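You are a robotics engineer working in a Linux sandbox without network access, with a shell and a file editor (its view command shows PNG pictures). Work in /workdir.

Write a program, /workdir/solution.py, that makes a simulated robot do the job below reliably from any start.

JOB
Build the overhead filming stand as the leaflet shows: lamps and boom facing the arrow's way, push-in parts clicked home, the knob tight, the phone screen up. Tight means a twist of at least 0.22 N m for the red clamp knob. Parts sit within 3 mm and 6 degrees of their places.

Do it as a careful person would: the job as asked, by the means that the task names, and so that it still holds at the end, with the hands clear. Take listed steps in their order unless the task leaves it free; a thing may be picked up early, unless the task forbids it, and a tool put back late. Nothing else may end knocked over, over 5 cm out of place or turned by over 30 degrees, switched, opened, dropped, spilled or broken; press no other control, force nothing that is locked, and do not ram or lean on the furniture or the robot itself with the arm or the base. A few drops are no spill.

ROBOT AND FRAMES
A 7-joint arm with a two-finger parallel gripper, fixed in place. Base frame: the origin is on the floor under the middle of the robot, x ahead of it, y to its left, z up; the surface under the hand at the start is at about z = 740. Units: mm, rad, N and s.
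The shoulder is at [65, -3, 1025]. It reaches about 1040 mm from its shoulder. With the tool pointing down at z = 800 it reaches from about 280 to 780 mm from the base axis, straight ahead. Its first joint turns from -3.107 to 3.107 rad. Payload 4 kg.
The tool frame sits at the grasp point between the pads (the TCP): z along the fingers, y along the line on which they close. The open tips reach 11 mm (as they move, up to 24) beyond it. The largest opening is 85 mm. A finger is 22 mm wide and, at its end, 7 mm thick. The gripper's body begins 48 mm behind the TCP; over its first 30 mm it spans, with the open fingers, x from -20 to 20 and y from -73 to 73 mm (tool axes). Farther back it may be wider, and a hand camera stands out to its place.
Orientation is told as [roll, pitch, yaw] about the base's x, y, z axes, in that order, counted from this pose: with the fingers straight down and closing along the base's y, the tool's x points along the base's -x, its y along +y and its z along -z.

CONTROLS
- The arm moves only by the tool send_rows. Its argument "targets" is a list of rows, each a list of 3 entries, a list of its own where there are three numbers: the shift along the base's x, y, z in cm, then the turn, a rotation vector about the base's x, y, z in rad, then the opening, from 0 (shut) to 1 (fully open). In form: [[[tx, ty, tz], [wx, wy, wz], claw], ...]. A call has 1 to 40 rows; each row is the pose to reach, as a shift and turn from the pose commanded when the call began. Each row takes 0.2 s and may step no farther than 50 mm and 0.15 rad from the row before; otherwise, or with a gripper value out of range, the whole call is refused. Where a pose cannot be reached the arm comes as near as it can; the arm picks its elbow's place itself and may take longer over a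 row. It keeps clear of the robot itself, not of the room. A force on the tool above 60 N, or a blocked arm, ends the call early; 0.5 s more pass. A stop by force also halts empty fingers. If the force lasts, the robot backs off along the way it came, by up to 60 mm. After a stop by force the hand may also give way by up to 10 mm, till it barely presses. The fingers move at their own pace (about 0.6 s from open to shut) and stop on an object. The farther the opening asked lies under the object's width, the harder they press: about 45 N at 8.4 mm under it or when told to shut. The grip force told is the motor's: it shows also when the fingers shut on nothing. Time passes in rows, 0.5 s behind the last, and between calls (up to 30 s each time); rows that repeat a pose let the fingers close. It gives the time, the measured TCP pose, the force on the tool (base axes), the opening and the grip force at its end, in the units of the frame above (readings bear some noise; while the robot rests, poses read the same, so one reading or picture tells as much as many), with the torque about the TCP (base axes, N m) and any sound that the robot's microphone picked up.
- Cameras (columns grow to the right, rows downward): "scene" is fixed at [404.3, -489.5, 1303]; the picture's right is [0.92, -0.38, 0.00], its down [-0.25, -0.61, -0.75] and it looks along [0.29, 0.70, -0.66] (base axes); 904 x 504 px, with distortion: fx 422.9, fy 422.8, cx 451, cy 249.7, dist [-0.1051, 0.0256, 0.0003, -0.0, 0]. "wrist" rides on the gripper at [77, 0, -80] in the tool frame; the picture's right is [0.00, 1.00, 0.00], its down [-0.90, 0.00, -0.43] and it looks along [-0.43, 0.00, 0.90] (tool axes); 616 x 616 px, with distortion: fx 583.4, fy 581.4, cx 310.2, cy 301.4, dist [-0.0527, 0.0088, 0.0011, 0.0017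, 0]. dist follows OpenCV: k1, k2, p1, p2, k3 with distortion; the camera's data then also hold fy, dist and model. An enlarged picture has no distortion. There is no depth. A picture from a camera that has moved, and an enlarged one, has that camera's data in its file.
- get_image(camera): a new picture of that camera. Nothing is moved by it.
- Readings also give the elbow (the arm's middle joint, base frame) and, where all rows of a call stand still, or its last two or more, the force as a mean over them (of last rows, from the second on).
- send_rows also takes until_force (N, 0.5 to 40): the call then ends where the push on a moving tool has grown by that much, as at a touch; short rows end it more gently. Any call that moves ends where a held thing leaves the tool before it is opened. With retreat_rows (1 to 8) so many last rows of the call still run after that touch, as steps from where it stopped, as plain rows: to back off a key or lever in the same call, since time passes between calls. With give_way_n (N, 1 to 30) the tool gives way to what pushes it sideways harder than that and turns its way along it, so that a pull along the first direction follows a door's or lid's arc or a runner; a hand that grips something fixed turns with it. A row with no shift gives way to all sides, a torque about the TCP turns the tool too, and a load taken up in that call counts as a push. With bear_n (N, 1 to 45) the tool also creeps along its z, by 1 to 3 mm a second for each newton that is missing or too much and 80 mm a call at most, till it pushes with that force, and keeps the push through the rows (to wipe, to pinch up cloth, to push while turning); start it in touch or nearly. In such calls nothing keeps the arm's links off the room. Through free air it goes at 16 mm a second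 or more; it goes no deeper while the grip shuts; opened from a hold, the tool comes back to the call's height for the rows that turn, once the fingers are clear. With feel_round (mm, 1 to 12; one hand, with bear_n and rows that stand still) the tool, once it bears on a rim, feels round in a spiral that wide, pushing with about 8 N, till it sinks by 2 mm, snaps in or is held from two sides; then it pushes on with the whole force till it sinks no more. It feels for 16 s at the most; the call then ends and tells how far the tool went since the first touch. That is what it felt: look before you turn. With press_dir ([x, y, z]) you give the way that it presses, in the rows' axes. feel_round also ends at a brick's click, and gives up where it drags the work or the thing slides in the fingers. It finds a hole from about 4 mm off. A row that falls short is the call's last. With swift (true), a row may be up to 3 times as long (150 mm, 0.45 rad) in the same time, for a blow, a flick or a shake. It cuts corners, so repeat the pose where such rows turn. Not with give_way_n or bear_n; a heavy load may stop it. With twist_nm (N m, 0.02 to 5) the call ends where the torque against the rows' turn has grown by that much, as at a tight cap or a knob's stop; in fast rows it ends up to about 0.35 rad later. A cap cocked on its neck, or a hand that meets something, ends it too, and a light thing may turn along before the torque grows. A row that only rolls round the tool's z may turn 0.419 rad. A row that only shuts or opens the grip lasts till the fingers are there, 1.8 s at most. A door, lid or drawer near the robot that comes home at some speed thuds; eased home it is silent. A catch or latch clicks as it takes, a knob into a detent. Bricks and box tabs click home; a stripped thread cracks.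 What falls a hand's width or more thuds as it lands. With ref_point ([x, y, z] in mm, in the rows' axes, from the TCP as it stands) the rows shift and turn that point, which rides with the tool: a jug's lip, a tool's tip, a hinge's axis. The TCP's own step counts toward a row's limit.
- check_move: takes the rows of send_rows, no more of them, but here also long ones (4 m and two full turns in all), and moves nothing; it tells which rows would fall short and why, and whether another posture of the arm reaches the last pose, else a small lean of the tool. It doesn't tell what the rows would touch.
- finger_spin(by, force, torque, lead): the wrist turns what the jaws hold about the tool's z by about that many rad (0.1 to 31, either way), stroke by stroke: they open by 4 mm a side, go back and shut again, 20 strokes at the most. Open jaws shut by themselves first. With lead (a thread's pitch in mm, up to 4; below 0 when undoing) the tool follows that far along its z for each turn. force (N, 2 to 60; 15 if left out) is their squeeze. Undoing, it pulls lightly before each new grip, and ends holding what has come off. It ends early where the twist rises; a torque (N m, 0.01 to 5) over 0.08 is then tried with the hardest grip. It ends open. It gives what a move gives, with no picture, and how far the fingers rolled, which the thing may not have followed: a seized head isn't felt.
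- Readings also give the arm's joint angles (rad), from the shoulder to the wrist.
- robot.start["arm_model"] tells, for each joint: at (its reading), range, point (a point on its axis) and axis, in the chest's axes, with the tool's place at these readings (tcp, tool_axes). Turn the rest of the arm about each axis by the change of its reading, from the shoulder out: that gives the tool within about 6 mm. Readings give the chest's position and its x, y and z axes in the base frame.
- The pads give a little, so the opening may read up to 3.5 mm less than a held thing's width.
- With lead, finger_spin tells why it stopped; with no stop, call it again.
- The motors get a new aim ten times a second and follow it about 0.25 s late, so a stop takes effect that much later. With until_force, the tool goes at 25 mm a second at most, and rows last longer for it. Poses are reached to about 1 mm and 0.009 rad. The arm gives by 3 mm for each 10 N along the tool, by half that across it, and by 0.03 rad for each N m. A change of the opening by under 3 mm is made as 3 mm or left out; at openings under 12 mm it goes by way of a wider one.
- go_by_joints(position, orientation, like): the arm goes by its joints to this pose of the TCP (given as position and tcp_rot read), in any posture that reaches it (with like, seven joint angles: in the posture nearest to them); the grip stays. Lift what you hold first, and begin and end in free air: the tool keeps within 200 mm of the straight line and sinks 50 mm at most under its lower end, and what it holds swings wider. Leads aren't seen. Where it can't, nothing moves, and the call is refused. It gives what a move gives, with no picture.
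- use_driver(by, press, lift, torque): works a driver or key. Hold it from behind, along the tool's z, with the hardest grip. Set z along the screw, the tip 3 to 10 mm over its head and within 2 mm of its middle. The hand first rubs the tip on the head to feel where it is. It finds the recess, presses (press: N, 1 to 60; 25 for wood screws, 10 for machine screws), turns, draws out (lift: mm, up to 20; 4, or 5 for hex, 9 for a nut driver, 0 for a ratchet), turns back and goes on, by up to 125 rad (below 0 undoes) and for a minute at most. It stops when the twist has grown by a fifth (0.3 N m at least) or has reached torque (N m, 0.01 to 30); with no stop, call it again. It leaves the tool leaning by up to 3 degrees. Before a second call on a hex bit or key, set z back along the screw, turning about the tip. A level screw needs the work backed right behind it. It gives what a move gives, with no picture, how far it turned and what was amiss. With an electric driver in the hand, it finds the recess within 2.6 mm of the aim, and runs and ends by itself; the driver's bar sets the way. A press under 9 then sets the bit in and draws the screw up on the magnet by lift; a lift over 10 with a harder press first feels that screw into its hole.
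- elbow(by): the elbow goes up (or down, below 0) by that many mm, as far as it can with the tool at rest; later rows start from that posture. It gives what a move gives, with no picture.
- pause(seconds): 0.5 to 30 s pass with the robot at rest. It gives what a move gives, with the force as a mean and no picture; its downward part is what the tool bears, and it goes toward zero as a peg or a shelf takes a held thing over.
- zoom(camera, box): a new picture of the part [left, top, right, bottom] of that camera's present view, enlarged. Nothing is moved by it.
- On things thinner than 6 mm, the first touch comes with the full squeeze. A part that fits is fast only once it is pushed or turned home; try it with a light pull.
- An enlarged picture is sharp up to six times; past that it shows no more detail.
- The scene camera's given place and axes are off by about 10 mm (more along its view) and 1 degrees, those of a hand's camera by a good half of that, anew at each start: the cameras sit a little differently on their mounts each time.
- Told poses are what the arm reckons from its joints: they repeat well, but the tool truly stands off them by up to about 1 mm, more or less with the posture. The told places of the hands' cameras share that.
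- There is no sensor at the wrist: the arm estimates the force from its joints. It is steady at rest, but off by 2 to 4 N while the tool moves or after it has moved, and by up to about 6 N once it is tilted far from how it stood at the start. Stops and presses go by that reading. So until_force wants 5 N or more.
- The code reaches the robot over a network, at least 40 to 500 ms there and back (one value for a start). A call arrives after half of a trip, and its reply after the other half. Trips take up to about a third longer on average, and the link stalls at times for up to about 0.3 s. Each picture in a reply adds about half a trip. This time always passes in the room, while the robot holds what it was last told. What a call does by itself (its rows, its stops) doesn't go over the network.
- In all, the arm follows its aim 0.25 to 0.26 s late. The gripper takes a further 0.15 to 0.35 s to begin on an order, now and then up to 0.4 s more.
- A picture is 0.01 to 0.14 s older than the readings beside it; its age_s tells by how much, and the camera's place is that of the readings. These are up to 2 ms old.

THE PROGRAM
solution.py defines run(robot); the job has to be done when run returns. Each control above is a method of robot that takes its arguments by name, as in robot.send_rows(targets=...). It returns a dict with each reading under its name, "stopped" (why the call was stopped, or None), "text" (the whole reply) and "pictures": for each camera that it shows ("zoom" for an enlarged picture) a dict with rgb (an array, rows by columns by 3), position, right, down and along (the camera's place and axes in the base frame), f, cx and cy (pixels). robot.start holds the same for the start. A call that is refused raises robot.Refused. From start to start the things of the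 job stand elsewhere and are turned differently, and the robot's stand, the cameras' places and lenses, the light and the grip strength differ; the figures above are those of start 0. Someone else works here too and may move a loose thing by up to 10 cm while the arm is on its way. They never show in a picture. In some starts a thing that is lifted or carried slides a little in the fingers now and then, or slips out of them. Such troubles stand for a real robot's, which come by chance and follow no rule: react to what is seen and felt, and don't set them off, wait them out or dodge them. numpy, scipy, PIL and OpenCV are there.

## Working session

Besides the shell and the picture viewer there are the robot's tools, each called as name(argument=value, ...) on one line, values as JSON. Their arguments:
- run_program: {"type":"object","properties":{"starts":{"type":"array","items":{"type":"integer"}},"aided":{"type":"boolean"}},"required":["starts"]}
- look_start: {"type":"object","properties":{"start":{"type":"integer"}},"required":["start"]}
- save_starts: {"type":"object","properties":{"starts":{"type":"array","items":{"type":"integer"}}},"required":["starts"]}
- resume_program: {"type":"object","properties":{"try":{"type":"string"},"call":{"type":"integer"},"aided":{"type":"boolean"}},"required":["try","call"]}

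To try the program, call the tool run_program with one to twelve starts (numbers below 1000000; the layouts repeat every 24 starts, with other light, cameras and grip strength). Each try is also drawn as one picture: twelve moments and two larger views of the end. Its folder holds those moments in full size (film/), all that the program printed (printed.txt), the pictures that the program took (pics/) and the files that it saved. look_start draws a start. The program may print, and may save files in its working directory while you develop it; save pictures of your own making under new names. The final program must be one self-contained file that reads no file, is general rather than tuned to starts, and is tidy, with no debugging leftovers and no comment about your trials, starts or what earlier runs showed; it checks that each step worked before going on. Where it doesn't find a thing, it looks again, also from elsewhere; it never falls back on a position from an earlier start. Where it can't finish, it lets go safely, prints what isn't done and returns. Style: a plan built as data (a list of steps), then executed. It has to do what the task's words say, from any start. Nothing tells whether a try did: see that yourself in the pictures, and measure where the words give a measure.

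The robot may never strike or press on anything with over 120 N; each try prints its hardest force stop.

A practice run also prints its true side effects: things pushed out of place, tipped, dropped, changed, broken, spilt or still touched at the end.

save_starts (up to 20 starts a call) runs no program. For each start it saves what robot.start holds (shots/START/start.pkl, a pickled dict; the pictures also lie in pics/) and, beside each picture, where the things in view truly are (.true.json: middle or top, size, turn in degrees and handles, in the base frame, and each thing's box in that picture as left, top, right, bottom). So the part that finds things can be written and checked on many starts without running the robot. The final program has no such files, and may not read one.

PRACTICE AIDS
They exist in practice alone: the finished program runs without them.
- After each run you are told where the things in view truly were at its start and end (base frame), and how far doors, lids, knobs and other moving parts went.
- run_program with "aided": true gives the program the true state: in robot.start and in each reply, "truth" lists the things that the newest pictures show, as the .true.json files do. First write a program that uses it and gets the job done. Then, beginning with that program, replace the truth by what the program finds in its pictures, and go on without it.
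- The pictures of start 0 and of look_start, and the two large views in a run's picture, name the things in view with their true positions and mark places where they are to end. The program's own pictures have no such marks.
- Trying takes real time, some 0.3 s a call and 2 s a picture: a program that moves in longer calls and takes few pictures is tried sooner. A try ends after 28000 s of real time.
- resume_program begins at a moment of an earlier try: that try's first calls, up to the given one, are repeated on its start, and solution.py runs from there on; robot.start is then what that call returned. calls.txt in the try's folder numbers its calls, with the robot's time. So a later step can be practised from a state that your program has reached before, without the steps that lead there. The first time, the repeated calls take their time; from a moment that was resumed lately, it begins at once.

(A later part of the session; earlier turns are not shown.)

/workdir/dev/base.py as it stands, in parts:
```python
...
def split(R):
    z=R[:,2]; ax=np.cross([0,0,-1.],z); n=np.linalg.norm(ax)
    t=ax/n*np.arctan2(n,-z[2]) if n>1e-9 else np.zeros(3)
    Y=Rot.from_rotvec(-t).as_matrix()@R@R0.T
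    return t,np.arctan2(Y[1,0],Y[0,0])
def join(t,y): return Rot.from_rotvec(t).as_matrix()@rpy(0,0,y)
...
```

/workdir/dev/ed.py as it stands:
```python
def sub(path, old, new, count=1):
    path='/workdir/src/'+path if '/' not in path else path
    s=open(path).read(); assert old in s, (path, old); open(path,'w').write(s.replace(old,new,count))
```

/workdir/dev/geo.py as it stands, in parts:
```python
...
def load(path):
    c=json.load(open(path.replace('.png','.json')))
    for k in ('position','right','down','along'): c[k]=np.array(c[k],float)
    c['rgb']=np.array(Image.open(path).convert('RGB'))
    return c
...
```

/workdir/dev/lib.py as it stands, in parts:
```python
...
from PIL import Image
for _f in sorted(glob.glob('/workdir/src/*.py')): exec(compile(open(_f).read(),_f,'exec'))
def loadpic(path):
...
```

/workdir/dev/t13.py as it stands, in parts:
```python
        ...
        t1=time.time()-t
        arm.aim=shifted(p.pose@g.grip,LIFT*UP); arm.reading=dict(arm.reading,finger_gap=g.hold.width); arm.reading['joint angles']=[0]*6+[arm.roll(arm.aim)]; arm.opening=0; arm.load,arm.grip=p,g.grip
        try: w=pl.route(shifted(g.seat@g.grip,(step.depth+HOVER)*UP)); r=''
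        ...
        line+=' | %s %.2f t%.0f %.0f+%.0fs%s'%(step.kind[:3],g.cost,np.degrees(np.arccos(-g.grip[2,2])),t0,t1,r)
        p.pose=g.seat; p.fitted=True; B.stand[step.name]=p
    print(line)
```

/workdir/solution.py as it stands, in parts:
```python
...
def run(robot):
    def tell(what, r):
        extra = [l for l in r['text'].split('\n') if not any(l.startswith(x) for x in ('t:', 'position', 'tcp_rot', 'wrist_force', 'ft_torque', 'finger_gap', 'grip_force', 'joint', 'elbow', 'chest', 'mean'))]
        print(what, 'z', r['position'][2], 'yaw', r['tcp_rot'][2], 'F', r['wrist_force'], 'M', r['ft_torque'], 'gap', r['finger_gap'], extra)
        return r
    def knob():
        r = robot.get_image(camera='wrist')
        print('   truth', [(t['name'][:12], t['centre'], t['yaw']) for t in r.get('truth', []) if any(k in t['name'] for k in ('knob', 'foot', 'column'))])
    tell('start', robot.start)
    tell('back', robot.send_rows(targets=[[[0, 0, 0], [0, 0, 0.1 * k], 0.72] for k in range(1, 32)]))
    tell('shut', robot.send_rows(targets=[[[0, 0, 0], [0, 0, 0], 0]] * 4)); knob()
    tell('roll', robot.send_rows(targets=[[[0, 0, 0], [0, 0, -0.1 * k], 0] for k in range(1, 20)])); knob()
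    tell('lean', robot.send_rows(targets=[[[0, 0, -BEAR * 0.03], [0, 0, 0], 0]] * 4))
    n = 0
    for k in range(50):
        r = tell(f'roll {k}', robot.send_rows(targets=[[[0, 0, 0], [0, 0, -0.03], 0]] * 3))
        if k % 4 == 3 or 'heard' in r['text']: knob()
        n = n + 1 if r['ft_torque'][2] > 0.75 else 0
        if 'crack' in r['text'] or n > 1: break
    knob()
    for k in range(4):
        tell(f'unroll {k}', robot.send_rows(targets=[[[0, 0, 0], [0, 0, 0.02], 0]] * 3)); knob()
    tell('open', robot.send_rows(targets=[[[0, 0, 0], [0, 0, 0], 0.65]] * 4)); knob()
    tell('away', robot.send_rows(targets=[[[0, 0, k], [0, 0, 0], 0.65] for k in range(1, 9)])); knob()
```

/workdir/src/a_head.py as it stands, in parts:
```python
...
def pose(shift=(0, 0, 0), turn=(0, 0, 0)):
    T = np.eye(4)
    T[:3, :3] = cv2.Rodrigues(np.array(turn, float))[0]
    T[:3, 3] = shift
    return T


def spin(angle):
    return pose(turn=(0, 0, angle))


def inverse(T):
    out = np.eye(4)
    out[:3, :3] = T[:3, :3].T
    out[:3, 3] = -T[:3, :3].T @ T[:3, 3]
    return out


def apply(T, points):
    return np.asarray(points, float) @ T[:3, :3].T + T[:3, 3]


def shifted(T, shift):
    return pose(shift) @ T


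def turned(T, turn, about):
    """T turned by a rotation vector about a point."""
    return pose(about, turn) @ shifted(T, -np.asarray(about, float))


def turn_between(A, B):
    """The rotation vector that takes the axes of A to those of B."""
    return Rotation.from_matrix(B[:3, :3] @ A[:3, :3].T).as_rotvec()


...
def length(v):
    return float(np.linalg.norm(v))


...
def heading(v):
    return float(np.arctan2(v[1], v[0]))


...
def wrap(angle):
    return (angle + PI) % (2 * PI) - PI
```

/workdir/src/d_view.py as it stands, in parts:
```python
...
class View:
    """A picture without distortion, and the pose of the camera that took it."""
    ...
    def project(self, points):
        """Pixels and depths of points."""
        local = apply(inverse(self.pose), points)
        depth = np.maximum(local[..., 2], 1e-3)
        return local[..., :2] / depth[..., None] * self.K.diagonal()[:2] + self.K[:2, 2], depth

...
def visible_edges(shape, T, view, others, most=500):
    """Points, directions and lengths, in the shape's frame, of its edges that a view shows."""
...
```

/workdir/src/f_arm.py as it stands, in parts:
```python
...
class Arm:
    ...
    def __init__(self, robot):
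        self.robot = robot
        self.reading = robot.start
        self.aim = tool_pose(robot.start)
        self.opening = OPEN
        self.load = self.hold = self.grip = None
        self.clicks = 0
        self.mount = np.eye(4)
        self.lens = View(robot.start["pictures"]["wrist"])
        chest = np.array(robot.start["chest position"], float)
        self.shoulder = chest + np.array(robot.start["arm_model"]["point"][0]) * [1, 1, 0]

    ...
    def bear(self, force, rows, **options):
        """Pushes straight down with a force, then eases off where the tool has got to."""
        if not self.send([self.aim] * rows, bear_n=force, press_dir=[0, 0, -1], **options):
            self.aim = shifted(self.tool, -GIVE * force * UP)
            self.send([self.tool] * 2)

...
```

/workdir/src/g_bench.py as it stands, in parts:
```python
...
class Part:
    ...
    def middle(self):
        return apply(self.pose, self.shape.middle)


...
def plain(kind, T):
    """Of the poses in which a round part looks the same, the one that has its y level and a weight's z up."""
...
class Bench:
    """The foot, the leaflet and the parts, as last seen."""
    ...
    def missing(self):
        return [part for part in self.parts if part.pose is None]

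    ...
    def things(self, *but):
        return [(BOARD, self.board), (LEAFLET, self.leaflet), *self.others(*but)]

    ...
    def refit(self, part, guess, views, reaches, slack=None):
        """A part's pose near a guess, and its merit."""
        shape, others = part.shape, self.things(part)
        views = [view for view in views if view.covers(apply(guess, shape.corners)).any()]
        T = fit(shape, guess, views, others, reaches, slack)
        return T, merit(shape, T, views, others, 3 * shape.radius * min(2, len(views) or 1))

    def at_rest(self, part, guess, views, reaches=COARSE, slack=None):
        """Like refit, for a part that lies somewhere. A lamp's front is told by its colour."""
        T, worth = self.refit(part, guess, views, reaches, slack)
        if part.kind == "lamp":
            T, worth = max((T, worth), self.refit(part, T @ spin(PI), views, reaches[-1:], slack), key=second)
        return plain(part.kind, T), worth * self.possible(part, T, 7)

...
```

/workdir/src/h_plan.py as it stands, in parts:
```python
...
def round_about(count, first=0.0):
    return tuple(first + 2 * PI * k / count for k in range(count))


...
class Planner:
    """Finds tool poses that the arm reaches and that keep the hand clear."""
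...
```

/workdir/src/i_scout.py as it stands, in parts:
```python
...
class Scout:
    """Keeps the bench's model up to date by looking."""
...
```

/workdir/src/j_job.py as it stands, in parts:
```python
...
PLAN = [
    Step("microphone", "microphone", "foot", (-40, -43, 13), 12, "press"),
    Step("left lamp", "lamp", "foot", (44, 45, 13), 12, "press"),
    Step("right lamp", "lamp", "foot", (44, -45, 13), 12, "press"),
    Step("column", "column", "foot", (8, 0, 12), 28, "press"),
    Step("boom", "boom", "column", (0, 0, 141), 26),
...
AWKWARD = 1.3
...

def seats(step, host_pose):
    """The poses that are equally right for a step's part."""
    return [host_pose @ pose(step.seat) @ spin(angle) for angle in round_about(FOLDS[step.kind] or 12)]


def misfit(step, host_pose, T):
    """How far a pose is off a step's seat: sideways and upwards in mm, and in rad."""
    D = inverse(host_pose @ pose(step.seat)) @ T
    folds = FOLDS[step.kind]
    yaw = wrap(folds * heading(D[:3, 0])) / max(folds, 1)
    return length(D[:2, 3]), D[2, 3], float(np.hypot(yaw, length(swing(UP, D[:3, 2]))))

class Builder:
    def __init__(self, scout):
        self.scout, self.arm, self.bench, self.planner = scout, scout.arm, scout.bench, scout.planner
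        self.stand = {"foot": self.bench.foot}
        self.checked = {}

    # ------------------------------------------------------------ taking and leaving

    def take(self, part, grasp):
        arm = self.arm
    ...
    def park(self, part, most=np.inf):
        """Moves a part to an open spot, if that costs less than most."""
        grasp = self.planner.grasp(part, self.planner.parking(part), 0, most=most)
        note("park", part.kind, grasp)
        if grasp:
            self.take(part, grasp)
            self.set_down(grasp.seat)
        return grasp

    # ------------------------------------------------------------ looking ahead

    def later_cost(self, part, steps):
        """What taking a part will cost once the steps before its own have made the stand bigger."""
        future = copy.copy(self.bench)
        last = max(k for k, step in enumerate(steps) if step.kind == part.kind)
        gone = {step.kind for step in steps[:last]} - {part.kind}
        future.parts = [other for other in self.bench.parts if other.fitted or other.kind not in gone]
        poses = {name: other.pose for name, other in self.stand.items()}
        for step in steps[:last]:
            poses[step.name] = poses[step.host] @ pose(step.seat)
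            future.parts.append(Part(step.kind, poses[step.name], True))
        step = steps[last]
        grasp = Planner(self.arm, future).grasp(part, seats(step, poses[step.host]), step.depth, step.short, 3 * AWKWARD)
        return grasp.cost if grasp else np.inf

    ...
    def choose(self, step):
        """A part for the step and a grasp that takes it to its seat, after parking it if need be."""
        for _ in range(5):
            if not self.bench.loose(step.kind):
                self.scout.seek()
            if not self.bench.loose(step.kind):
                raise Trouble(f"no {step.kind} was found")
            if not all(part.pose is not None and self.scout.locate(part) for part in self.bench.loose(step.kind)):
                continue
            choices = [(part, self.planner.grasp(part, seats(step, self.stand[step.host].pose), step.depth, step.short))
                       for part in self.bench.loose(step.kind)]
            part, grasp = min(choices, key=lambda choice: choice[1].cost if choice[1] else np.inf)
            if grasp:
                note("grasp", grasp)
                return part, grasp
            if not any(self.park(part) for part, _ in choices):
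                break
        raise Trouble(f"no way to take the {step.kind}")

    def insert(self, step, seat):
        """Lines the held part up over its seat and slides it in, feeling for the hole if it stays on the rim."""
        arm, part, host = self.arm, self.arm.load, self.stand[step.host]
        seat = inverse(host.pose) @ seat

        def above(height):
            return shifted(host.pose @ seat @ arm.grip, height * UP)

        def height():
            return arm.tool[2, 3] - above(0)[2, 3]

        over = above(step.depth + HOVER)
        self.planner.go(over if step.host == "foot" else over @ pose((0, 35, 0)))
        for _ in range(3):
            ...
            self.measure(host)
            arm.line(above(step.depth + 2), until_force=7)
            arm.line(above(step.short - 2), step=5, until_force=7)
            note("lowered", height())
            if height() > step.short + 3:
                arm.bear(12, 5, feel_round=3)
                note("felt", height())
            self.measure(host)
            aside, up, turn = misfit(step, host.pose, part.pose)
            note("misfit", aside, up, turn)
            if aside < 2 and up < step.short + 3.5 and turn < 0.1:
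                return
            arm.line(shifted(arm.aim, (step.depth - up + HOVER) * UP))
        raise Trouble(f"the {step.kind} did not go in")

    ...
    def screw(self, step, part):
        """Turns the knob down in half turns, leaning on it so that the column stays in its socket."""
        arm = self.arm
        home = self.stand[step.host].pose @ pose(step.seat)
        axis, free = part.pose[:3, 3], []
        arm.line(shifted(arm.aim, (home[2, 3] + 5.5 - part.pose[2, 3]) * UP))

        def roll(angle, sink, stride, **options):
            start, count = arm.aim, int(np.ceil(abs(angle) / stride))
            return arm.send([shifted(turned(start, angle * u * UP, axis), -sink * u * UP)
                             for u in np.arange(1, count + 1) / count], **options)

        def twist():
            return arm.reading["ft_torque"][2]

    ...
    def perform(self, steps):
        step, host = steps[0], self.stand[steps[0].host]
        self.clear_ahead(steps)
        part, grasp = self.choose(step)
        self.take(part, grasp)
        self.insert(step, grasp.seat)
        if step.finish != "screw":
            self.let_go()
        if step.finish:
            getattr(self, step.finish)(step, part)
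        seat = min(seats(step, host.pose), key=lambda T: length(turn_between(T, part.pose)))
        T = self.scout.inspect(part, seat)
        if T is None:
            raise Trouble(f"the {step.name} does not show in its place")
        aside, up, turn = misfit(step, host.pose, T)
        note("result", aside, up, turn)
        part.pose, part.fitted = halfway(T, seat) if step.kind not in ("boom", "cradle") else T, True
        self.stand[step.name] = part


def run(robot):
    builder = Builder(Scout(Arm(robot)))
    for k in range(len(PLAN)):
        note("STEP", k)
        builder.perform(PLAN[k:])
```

```bash
cd /workdir; python3 - <<'EOF'
exec(open('dev/ed.py').read())
sub('j_job.py','''            if grasp:
                note("grasp", grasp)
                return part, grasp
''','''            if grasp:
                note("grasp", grasp)
                turn = inverse(self.seat(step)) @ grasp.seat
                part.pose, grasp.grip = part.pose @ inverse(turn), turn @ grasp.grip
                return part, grasp
''')
sub('j_job.py','''def seats(step, host_pose):
    """The poses that are equally right for a step's part."""
    return [host_pose @ pose(step.seat) @ spin(angle) for angle in round_about(FOLDS[step.kind] or 12)]


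def misfit(step, host_pose, T):
    """How far a pose is off a step's seat: sideways and upwards in mm, and in rad."""
    D = inverse(host_pose @ pose(step.seat)) @ T
    folds = FOLDS[step.kind]
    yaw = wrap(folds * heading(D[:3, 0])) / max(folds, 1)
''','''def alike(kind, seat):
    """The poses that are as right for a part as its seat."""
    return [seat @ spin(angle) for angle in round_about(FOLDS[kind] or 12)]


def misfit(kind, seat, T):
    """How far a part's pose is off its seat: sideways and upwards in mm, and in rad."""
    D = inverse(seat) @ T
    yaw = wrap(FOLDS[kind] * heading(D[:3, 0])) / max(FOLDS[kind], 1)
''')
sub('j_job.py','''        self.checked = {}
''','''        self.checked = {}

    def seat(self, step):
        return self.stand[step.host].pose @ pose(step.seat)
''')
sub('j_job.py','''        grasp = Planner(self.arm, future).grasp(part, seats(step, poses[step.host]), step.depth, step.short, 3 * AWKWARD)''','''        seats = alike(part.kind, poses[step.host] @ pose(step.seat))
        grasp = Planner(self.arm, future).grasp(part, seats, step.depth, step.short, 3 * AWKWARD)''')
sub('j_job.py','seats(step, self.stand[step.host].pose)','alike(step.kind, self.seat(step))')
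sub('j_job.py','def insert(self, step, seat):','def insert(self, step):')
sub('j_job.py','''        seat = inverse(host.pose) @ seat

''','''
''')
sub('j_job.py','shifted(host.pose @ seat @ arm.grip, height * UP)','shifted(self.seat(step) @ arm.grip, height * UP)')
sub('j_job.py','misfit(step, host.pose, part.pose)','misfit(step.kind, self.seat(step), part.pose)')
sub('j_job.py','home = self.stand[step.host].pose @ pose(step.seat)','home = self.seat(step)')
sub('j_job.py','step, host = steps[0], self.stand[steps[0].host]','step = steps[0]')
sub('j_job.py','self.insert(step, grasp.seat)','self.insert(step)')
sub('j_job.py','''        seat = min(seats(step, host.pose), key=lambda T: length(turn_between(T, part.pose)))
''','''        seat = self.seat(step) if FOLDS[step.kind] else self.seat(step) @ spin(heading((inverse(self.seat(step)) @ part.pose)[:3, 0]))
''')
sub('j_job.py','misfit(step, host.pose, T)','misfit(step.kind, self.seat(step), T)')
sub('g_bench.py','''        """Like refit, for a part that lies somewhere. A lamp's front is told by its colour."""
''','''        """Like refit, for a part that lies somewhere. A lamp's front and the knob's top are easily mistaken."""
''')
sub('g_bench.py','''        return plain(part.kind, T), worth''','''        if part.kind == "knob" and T[2, 2] < 0:
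            over = self.refit(part, turned(T, PI * T[:3, 0], apply(T, (0, 0, 8.5))), views, reaches, slack)
            T, worth = max((T, 0.9 * worth), over, key=second)
        return plain(part.kind, T), worth''')
s=open('dev/t13.py').read().replace("p.pose=g.seat; p.fitted","p.pose=B.seat(step); p.fitted")
open('dev/t13.py','w').write(s)
EOF
cat > dev/x_note.py <<'EOF'
import pickle as _pickle, os as _os, traceback as _tb
from PIL import Image as _Image
np.set_printoptions(precision=2, suppress=True, linewidth=170)
_n = [0, 0]
_O = {}
def _show(T): return f"{T[:3,3]} rpy {Rotation.from_matrix(T[:3,:3]).as_euler('xyz',degrees=True).round(1)}"
def _pack(views): return [(v.K, v.told, v.hand[0][1], v.gap, cv2.imencode('.jpg', v.rgb, [1, 95])[1]) for v in views]
def _state():
    b, arm = _O['bench'], _O['arm']
    return dict(board=b.board, leaflet=b.leaflet, mount=arm.mount, parts=[(p.kind, p.pose, p.fitted) for p in b.parts], aim=arm.aim, gap=arm.gap, opening=arm.opening, clicks=arm.clicks)
def note(what, *a):
    if a and isinstance(a[0], Part) and len(a) == 4:
        part, T, worth, views = a
        _n[0] += 1
        was = T if part.pose is None else part.pose
        print(f"  [{_n[0]}] {what} {part.kind} m {worth:.2f} d {T[:3,3]-was[:3,3]} {np.degrees(turn_between(was,T)).round(1)} at {_show(T)}")
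        ims = []
        for v in views:
            im = v.rgb.copy()
            p = visible_edges(part.shape, T, v, _O['bench'].things(part), 500)[0]
            for q in v.project(apply(T, p))[0]:
                cv2.circle(im, tuple(int(x) for x in np.round(q * 16)), 10, (0, 255, 0), -1, cv2.LINE_AA, 4)
            ims.append(im)
        _Image.fromarray(np.hstack(ims)).save(f"n{_n[0]:03d}_{what.replace(' ','_')}_{part.kind}.jpg", quality=85)
        _pickle.dump(dict(_state(), what=what, kind=part.kind, T=T, prior=part.pose, index=_O['bench'].parts.index(part) if part in _O['bench'].parts else None, views=_pack(views)), open(f"n{_n[0]:03d}.pkl", "wb"))
    elif a and isinstance(a[0], Bench):
        print(' ', what, '; '.join(f"{p.kind[:4]} " + ('MISSING' if p.pose is None else f"{p.middle.round().astype(int)} t{np.degrees(np.arccos(min(1,p.pose[2,2]))):.0f}") for p in a[0].parts if not p.fitted))
    elif what == 'STEP':
        B = _O['builder']
        print(f"STEP {a[0]} {PLAN[a[0]].name} after call {_n[1]} t {B.arm.reading['t']}")
        _pickle.dump(dict(_state(), step=a[0], call=_n[1], stand={k: B.bench.parts.index(p) for k, p in B.stand.items()}, shoulder=B.arm.shoulder,
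                          lens=(B.arm.lens.K, B.arm.lens.rgb.shape)), open(f"state{a[0]}.pkl", "wb"))
    else:
        print(" ", what, *[f"cost {x.cost:.2f} w {x.hold.width} open {x.opening} grip {_show(x.grip @ DOWN)}" if isinstance(x, Grasp) else round(float(x), 2) if isinstance(x, float) else x for x in a])
def _keep(cls, name):
    old = cls.__init__
    def init(self, *a): _O[name] = self; old(self, *a)
    cls.__init__ = init
_keep(Arm, 'arm'); _keep(Bench, 'bench'); _keep(Builder, 'builder')
_view = Arm.view
def _view2(self, picture):
    v = _view(self, picture); v.gap = self.gap; return v
Arm.view = _view2
_search = Bench.search
def _search2(self, views, *a):
    _n[0] += 1
    _pickle.dump(dict(_state(), what='search', views=_pack(views)), open(f"n{_n[0]:03d}.pkl", "wb"))
    print(f"  [{_n[0]}] search for", [p.kind for p in self.missing()], 'in', len(views), 'views')
    return _search(self, views, *a)
Bench.search = _search2
class _Spy:
    def __init__(self, robot): self._r = robot
    def __getattr__(self, name):
        f = getattr(self._r, name)
        if name in ('start', 'Refused'): return f
        def call(**k):
            r = f(**k); _n[1] += 1
            opts = {a: b for a, b in k.items() if a not in ('targets', 'press_dir')}
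            if name == 'send_rows':
                extra = [l for l in r['text'].split('\n') if not any(l.startswith(x) for x in ('t:', 'position', 'tcp_rot', 'wrist_force', 'ft_torque', 'finger_gap', 'grip_force', 'joint', 'elbow', 'chest', 'mean'))]
                if 'bear_n' in opts or extra:
                    print(f"      > {_n[1]} t {r['t']} {opts} F {r['wrist_force']} Mz {r['ft_torque'][2]} gap {r['finger_gap']} p {r['position']}", ' | '.join(extra).replace("the commanded pose now lies on the row's line, as far along as the tool got", '').replace('the force on the tool changed by as much as was asked', 'force')[:260])
            return r
        return call
_run = run
def run(robot):
    robot = _Spy(robot)
    if not RESUME:
        return _run(robot)
    d = _pickle.load(open(RESUME, 'rb')); _n[1] = d['call']
    arm = Arm.__new__(Arm); _O['arm'] = arm
    arm.robot, arm.reading, arm.aim, arm.opening, arm.mount, arm.clicks, arm.shoulder = robot, robot.start, d['aim'], d['opening'], d['mount'], d['clicks'], d['shoulder']
    arm.load = arm.hold = arm.grip = None
    K, size = d['lens']
    arm.lens = View(dict(f=K[0,0], fy=K[1,1], cx=K[0,2], cy=K[1,2], rgb=np.zeros(size, np.uint8), position=[0,0,0], right=[1,0,0], down=[0,1,0], along=[0,0,1]))
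    b = Bench(d['board']); b.leaflet = d['leaflet']
    for p, (k, T, f) in zip(b.parts, d['parts']): p.pose, p.fitted = T, f
    sc = Scout.__new__(Scout); sc.arm, sc.bench, sc.planner = arm, b, Planner(arm, b)
    B = Builder(sc); B.stand = {k: b.parts[i] for k, i in d['stand'].items()}
    B.build(PLAN[d['step']:])
EOF
cat > dev/build.py <<'EOF'
"""build.py [resume state file] -> debug solution.py ; build.py final -> clean solution.py"""
import glob,sys,re
s=''.join(open(f).read().rstrip()+'\n\n\n' for f in sorted(glob.glob('/workdir/src/*.py')))
s=re.sub(r'\n{4,}','\n\n\n',s)
if sys.argv[1:]==['final']:
    s=re.sub(r'^ *note\(.*\)\n','',s,flags=re.M)
else:
    s+=f'RESUME = {(sys.argv[1:] or [None])[0]!r}\n'+open('/workdir/dev/x_note.py').read()
open('/workdir/solution.py','w').write(s.rstrip()+'\n')
compile(s,'solution.py','exec')
EOF
python3 - <<'EOF'
exec(open('/workdir/dev/ed.py').read())
sub('j_job.py','''

def run(robot):
    builder = Builder(Scout(Arm(robot)))
    for k in range(len(PLAN)):
        note("STEP", k)
        builder.perform(PLAN[k:])
''','''
    def build(self, steps):
        for k in range(len(steps)):
            note("STEP", PLAN.index(steps[k]))
            self.perform(steps[k:])


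def run(robot):
    Builder(Scout(Arm(robot))).build(PLAN)
''')
EOF
python3 dev/build.py; (OMP_NUM_THREADS=1 timeout 570 python3 -u dev/t11.py 9 > /tmp/o1.txt 2>&1; OMP_NUM_THREADS=1 timeout 570 python3 -u dev/t13.py 1 5 9 >> /tmp/o1.txt 2>&1 ) &
```

```text
(no output)
```

run_program(starts=[4])

```text
start 4: the program crashed; ended at 189 s after 83 calls; force stops 0; side effects: none; picture: runs/014_start4/film.png
truly, at the start (base frame, mm): steel counterweight middle [552.0, 116.0, 756.0], turned -58.0 degrees; steel counterweight middle [474.0, 98.0, 756.0], turned 21.0 degrees; wooden boom middle [637.0, -145.0, 776.0], turned -169.0 degrees; red phone middle [555.0, -335.0, 762.0], turned -90.0 degrees; small fill lamp middle [701.0, 201.0, 795.0], turned 30.0 degrees; small fill lamp middle [732.0, 283.0, 786.0], turned 154.0 degrees; small microphone middle [701.0, -71.0, 791.0], turned 42.0 degrees; square column middle [701.0, 25.0, 833.0], turned -122.0 degrees; red clamp knob middle [472.0, 187.0, 756.0], turned -116.0 degrees; yellow phone cradle middle [442.0, -169.0, 752.0], turned 17.0 degrees; blue iron foot middle [575.0, -7.0, 769.0], turned -90.0 degrees; filming stand parts board middle [595.0, -45.0, 756.0], turned -90.0 degrees
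truly, at the end (base frame, mm): steel counterweight middle [391.0, 273.0, 747.0], turned -50.0 degrees; steel counterweight middle [474.0, 98.0, 756.0], turned 21.0 degrees; wooden boom middle [637.0, -145.0, 776.0], turned -169.0 degrees; red phone middle [555.0, -335.0, 762.0], turned -90.0 degrees; small fill lamp middle [701.0, 201.0, 795.0], turned 30.0 degrees; small fill lamp middle [732.0, 283.0, 786.0], turned 154.0 degrees; small microphone middle [532.0, 33.0, 804.0], turned 50.0 degrees; square column middle [701.0, 25.0, 833.0], turned -122.0 degrees; red clamp knob middle [472.0, 187.0, 756.0], turned -116.0 degrees; yellow phone cradle middle [442.0, -169.0, 752.0], turned 17.0 degrees; blue iron foot middle [575.0, -7.0, 769.0], turned -90.0 degrees; filming stand parts board middle [595.0, -45.0, 756.0], turned -90.0 degrees; filming stand leaflet middle [874.0, -58.0, 873.0], turned -90.0 degrees
7 d [-0.12  0.16 -0.48] [ 0.2  0.1 -0. ] at [701.3  -70.67 749.03] rpy [ -0.1   0.2 -98.4]
  [7] in hand microphone m 0.69 d [-0.17 -0.04 -0.51] [-0.   0.   0.2] at [531.88  33.11 815.17] rpy [ -0.2  -0.  -89.9]
  [8] host foot m 0.83 d [-0.31  0.06  0.16] [ 0.  0. -0.] at [575.11  -6.83 750.14] rpy [ -0.1  -0.  -90. ]
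  [9] in hand microphone m 0.74 d [-0.21  0.18 -0.27] [0.  0.1 0.1] at [531.73  33.49 778.52] rpy [ -0.3  -0.  -89.8]
  [10] host foot m 0.71 d [ 0.03 -0.37 -0.  ] [ 0.  0. -0.] at [575.14  -7.2  750.14] rpy [ -0.1  -0.  -90. ]
  lowered -0.55
  [11] in hand microphone m 0.66 d [-0.05  0.04 -0.24] [-0.  -0.1  0.1] at [532.04  32.53 762.61] rpy [ -0.2  -0.1 -89.7]
  [12] host foot m 0.71 d [ 0.08 -0.22 -0.04] [ 0. -0.  0.] at [575.23  -7.42 750.1 ] rpy [ -0.1   0.  -90. ]
  misfit 0.18 -0.56 0.0
      > 75 t 172.1 {'until_force': 7} F [-0.7, -1.6, 2.7] Mz 0.02 gap 0.0 p [533.7, 34.5, 870.6] stopped in row 5: force; 
      > 76 t 175.1 {'bear_n': 12} F [-2.4, -0.6, 10.4] Mz 0.06 gap 0.0 p [534.6, 34.4, 870.3] 
  pressed 12 -0.71 0
      > 78 t 179.0 {'bear_n': 18} F [-6.5, -2.1, 19.0] Mz 0.02 gap 0.0 p [534.3, 35.0, 869.3] heard: snap
  pressed 18 -2.01 1
Traceback (most recent call last):
  File "solution.py", line 1817, in run
    return _run(robot)
  File "solution.py", line 1745, in run
    Builder(Scout(Arm(robot))).build(PLAN)
    ~~~~~~~~~~~~~~~~~~~~~~~~~~~~~~~~^^^^^^
  File "solution.py", line 1741, in build
    self.perform(steps[k:])
    ~~~~~~~~~~~~^^^^^^^^^^^
  File "solution.py", line 1730, in perform
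    T = self.scout.inspect(part, seat)
  File "solution.py", line 1430, in inspect
    views = [self.glance(apply(seat, part.shape.middle), 300, aside, 0.8, part) for aside in (-1.4, -0.25)]
             ~~~~~~~~~~~^^^^^^^^^^^^^^^^^^^^^^^^^^^^^^^^^^^^^^^^^^^^^^^^^^^^^^^
  File "solution.py", line 1385, in glance
    self.planner.go(self.planner.vantage(target, distance, aside, slant, part))
    ~~~~~~~~~~~~~~~^^^^^^^^^^^^^^^^^^^^^^^^^^^^^^^^^^^^^^^^^^^^^^^^^^^^^^^^^^^^
  File "solution.py", line 1324, in go
    self.arm.follow(self.route(goal))
    ~~~~~~~~~~~~~~~^^^^^^^^^^^^^^^^^^
  File "solution.py", line 889, in follow
    raise Trouble("the arm fell short of a pose")
<run_path>.Trouble: the arm fell short of a pose
```

```bash
cd /workdir; cat /tmp/o1.txt; cut -c1-220 runs/014_start4/printed.txt | head -40; tail -22 runs/014_start4/calls.txt | tr '\n' ';'; wc -l src/*.py
```

```text
start 9 [32.0, (11.5, 1), (31.2, 0), (0.0, 0)]
    cradle     merit 0.62 err [-1.1  0.5  1.6] dyaw 0.4 tilt 0.0 (0)
    lamp       merit 0.41 err [ 224.6 -416.    24.2] dyaw 45.5 tilt 14.6 (87)
    lamp       merit 0.69 err [-0.8 -0.5  0.1] dyaw -13.3 tilt 86.2 (87)
start 1
 | mic 0.09 t5 2+1s | lam 4.59 t52 0+7s | lam 0.20 t10 0+0s | col 0.00 t0 0+0s | boo 0.16 t5 0+0s | kno 0.00 t0 0+0s | wei 0.00 t0 0+1s | wei 0.00 t0 0+0s | cra 0.71 t0 0+0s | pho 0.00 t0 0+0s
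start 5
/workdir/dev/t13.py:31: RuntimeWarning: invalid value encountered in arccos
  line+=' | %s %.2f t%.0f %.0f+%.0fs%s'%(step.kind[:3],g.cost,np.degrees(np.arccos(-g.grip[2,2])),t0,t1,r)
 | mic 0.09 t5 2+1s | lam 0.29 t15 0+4s | lam 0.28 t15 0+0s | col 0.00 tnan 0+0s | boo 0.20 t5 0+1s | kno 0.00 tnan 0+0s | wei 0.00 tnan 0+1s | wei 0.00 tnan 0+0s | cra 0.01 tnan 0+0s | pho 0.00 tnan 0+0s
start 9
      park lamp None instead of inf None
      park lamp 1.47 instead of inf (array([-280., -235.,  -10.]), np.float64(1.0))
      park lamp None instead of inf None
   !!! right lamp no way to take the lamp 3.7
      park knob None instead of inf None
   !!! knob no way to take the knob 0.0
 | mic 0.04 t0 1+1s | lam 0.25 t10 0+10s | col 0.00 t0 0+0s | boo 0.00 t0 0+0s | wei 0.00 t0 0+1s | wei 0.00 t0 0+0s | cra 0.16 t0 0+0s | pho 0.00 t0 0+0s
  [1] search for ['cradle', 'boom', 'phone', 'knob', 'weight', 'weight', 'lamp', 'lamp', 'column', 'microphone'] in 9 views
  survey crad [ 443 -169  754] t0; boom [ 638 -146  776] t0; phon [ 556 -335  763] t0; knob [472 187 757] t0; weig [552 116 757] t0; weig [474  98 757] t0; lamp [702 201 795] t0; lamp [731 284 787] t0; colu [701  25 834]
STEP 0 microphone after call 33 t 58.5
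  ahead cradle 0.01
  ahead boom 0.01
  ahead phone 0.0
  ahead knob 0.0
  ahead weight inf
  [2] locate weight m 0.82 d [-0.28  0.22  0.33] [0.  0.  1.1] at [552.01 116.36 750.01] rpy [  0.   -0.  -37.9]
  park weight cost 0.00 w 38 open 58 grip [-0.   -0.   25.83] rpy [ 0.  0. 15.]
  [3] before grasp weight m 0.87 d [-0.25 -0.39  0.27] [-0.1 -0.3  0. ] at [551.77 115.97 750.29] rpy [  0.1  -0.3 -37.9]
  [4] in hand weight m 0.95 d [ 0.1   0.08 -0.21] [-0.1 -0.2  0.1] at [389.42 273.46 781.04] rpy [ -0.   -0.2 -30. ]
      > 47 t 120.7 {'until_force': 6} F [-1.3, 1.7, 5.1] Mz 0.04 gap 36.4 p [390.1, 273.0, 767.3] stopped in row 4: force; 
  ahead weight 0.0
  ahead column 0.01
  [5] locate microphone m 0.61 d [-0.32 -0.12  0.35] [ 0.   0.  33.2] at [701.41 -70.82 749.51] rpy [-0.  -0.  -8.4]
  grasp cost 0.00 w 24 open 44 grip [ 0.   -0.   84.66] rpy [  0.  -0. 150.]
  [6] before grasp microphone m 0.67 d [-0.12  0.16 -0.48] [ 0.2  0.1 -0. ] at [701.3  -70.67 749.03] rpy [ -0.1   0.2 -98.4]
  [7] in hand microphone m 0.69 d [-0.17 -0.04 -0.51] [-0.   0.   0.2] at [531.88  33.11 815.17] rpy [ -0.2  -0.  -89.9]
  [8] host foot m 0.83 d [-0.31  0.06  0.16] [ 0.  0. -0.] at [575.11  -6.83 750.14] rpy [ -0.1  -0.  -90. ]
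  [9] in hand microphone m 0.74 d [-0.21  0.18 -0.27] [0.  0.1 0.1] at [531.73  33.49 778.52] rpy [ -0.3  -0.  -89.8]
  [10] host foot m 0.71 d [ 0.03 -0.37 -0.  ] [ 0.  0. -0.] at [575.14  -7.2  750.14] rpy [ -0.1  -0.  -90. ]
  lowered -0.55
  [11] in hand microphone m 0.66 d [-0.05  0.04 -0.24] [-0.  -0.1  0.1] at [532.04  32.53 762.61] rpy [ -0.2  -0.1 -89.7]
  [12] host foot m 0.71 d [ 0.08 -0.22 -0.04] [ 0. -0.  0.] at [575.23  -7.42 750.1 ] rpy [ -0.1   0.  -90. ]
  misfit 0.18 -0.56 0.0
      > 75 t 172.1 {'until_force': 7} F [-0.7, -1.6, 2.7] Mz 0.02 gap 0.0 p [533.7, 34.5, 870.6] stopped in row 5: force; 
      > 76 t 175.1 {'bear_n': 12} F [-2.4, -0.6, 10.4] Mz 0.06 gap 0.0 p [534.6, 34.4, 870.3] 
  pressed 12 -0.71 0
      > 78 t 179.0 {'bear_n': 18} F [-6.5, -2.1, 19.0] Mz 0.02 gap 0.0 p [534.3, 35.0, 869.3] heard: snap
  pressed 18 -2.01 1
Traceback (most recent call last):
  File "solution.py", line 1817, in run
    return _run(robot)
  File "solution.py", line 1745, in run
    Builder(Scout(Arm(robot))).build(PLAN)
62 154.8 s zoom;63 156.3 s send_rows;64 158.5 s send_rows;65 158.6 s zoom;66 160.0 s send_rows;67 161.6 s send_rows;68 161.7 s zoom;69 163.8 s send_rows;70 165.4 s send_rows;71 167.2 s send_rows;72 168.8 s send_rows;73 168.9 s get_image;74 170.5 s send_rows;75 172.1 s send_rows;76 175.1 s send_rows;77 176.1 s send_rows;78 179.0 s send_rows;79 180.0 s send_rows;80 181.4 s send_rows;81 183.2 s send_rows;82 187.8 s send_rows;83 189.4 s send_rows;   93 src/a_head.py
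  157 src/b_solids.py
  150 src/c_models.py
  225 src/d_view.py
   44 src/e_search.py
  110 src/e_search2.py
  160 src/f_arm.py
  177 src/g_bench.py
  212 src/h_plan.py
  115 src/i_scout.py
  304 src/j_job.py
 1747 total
```

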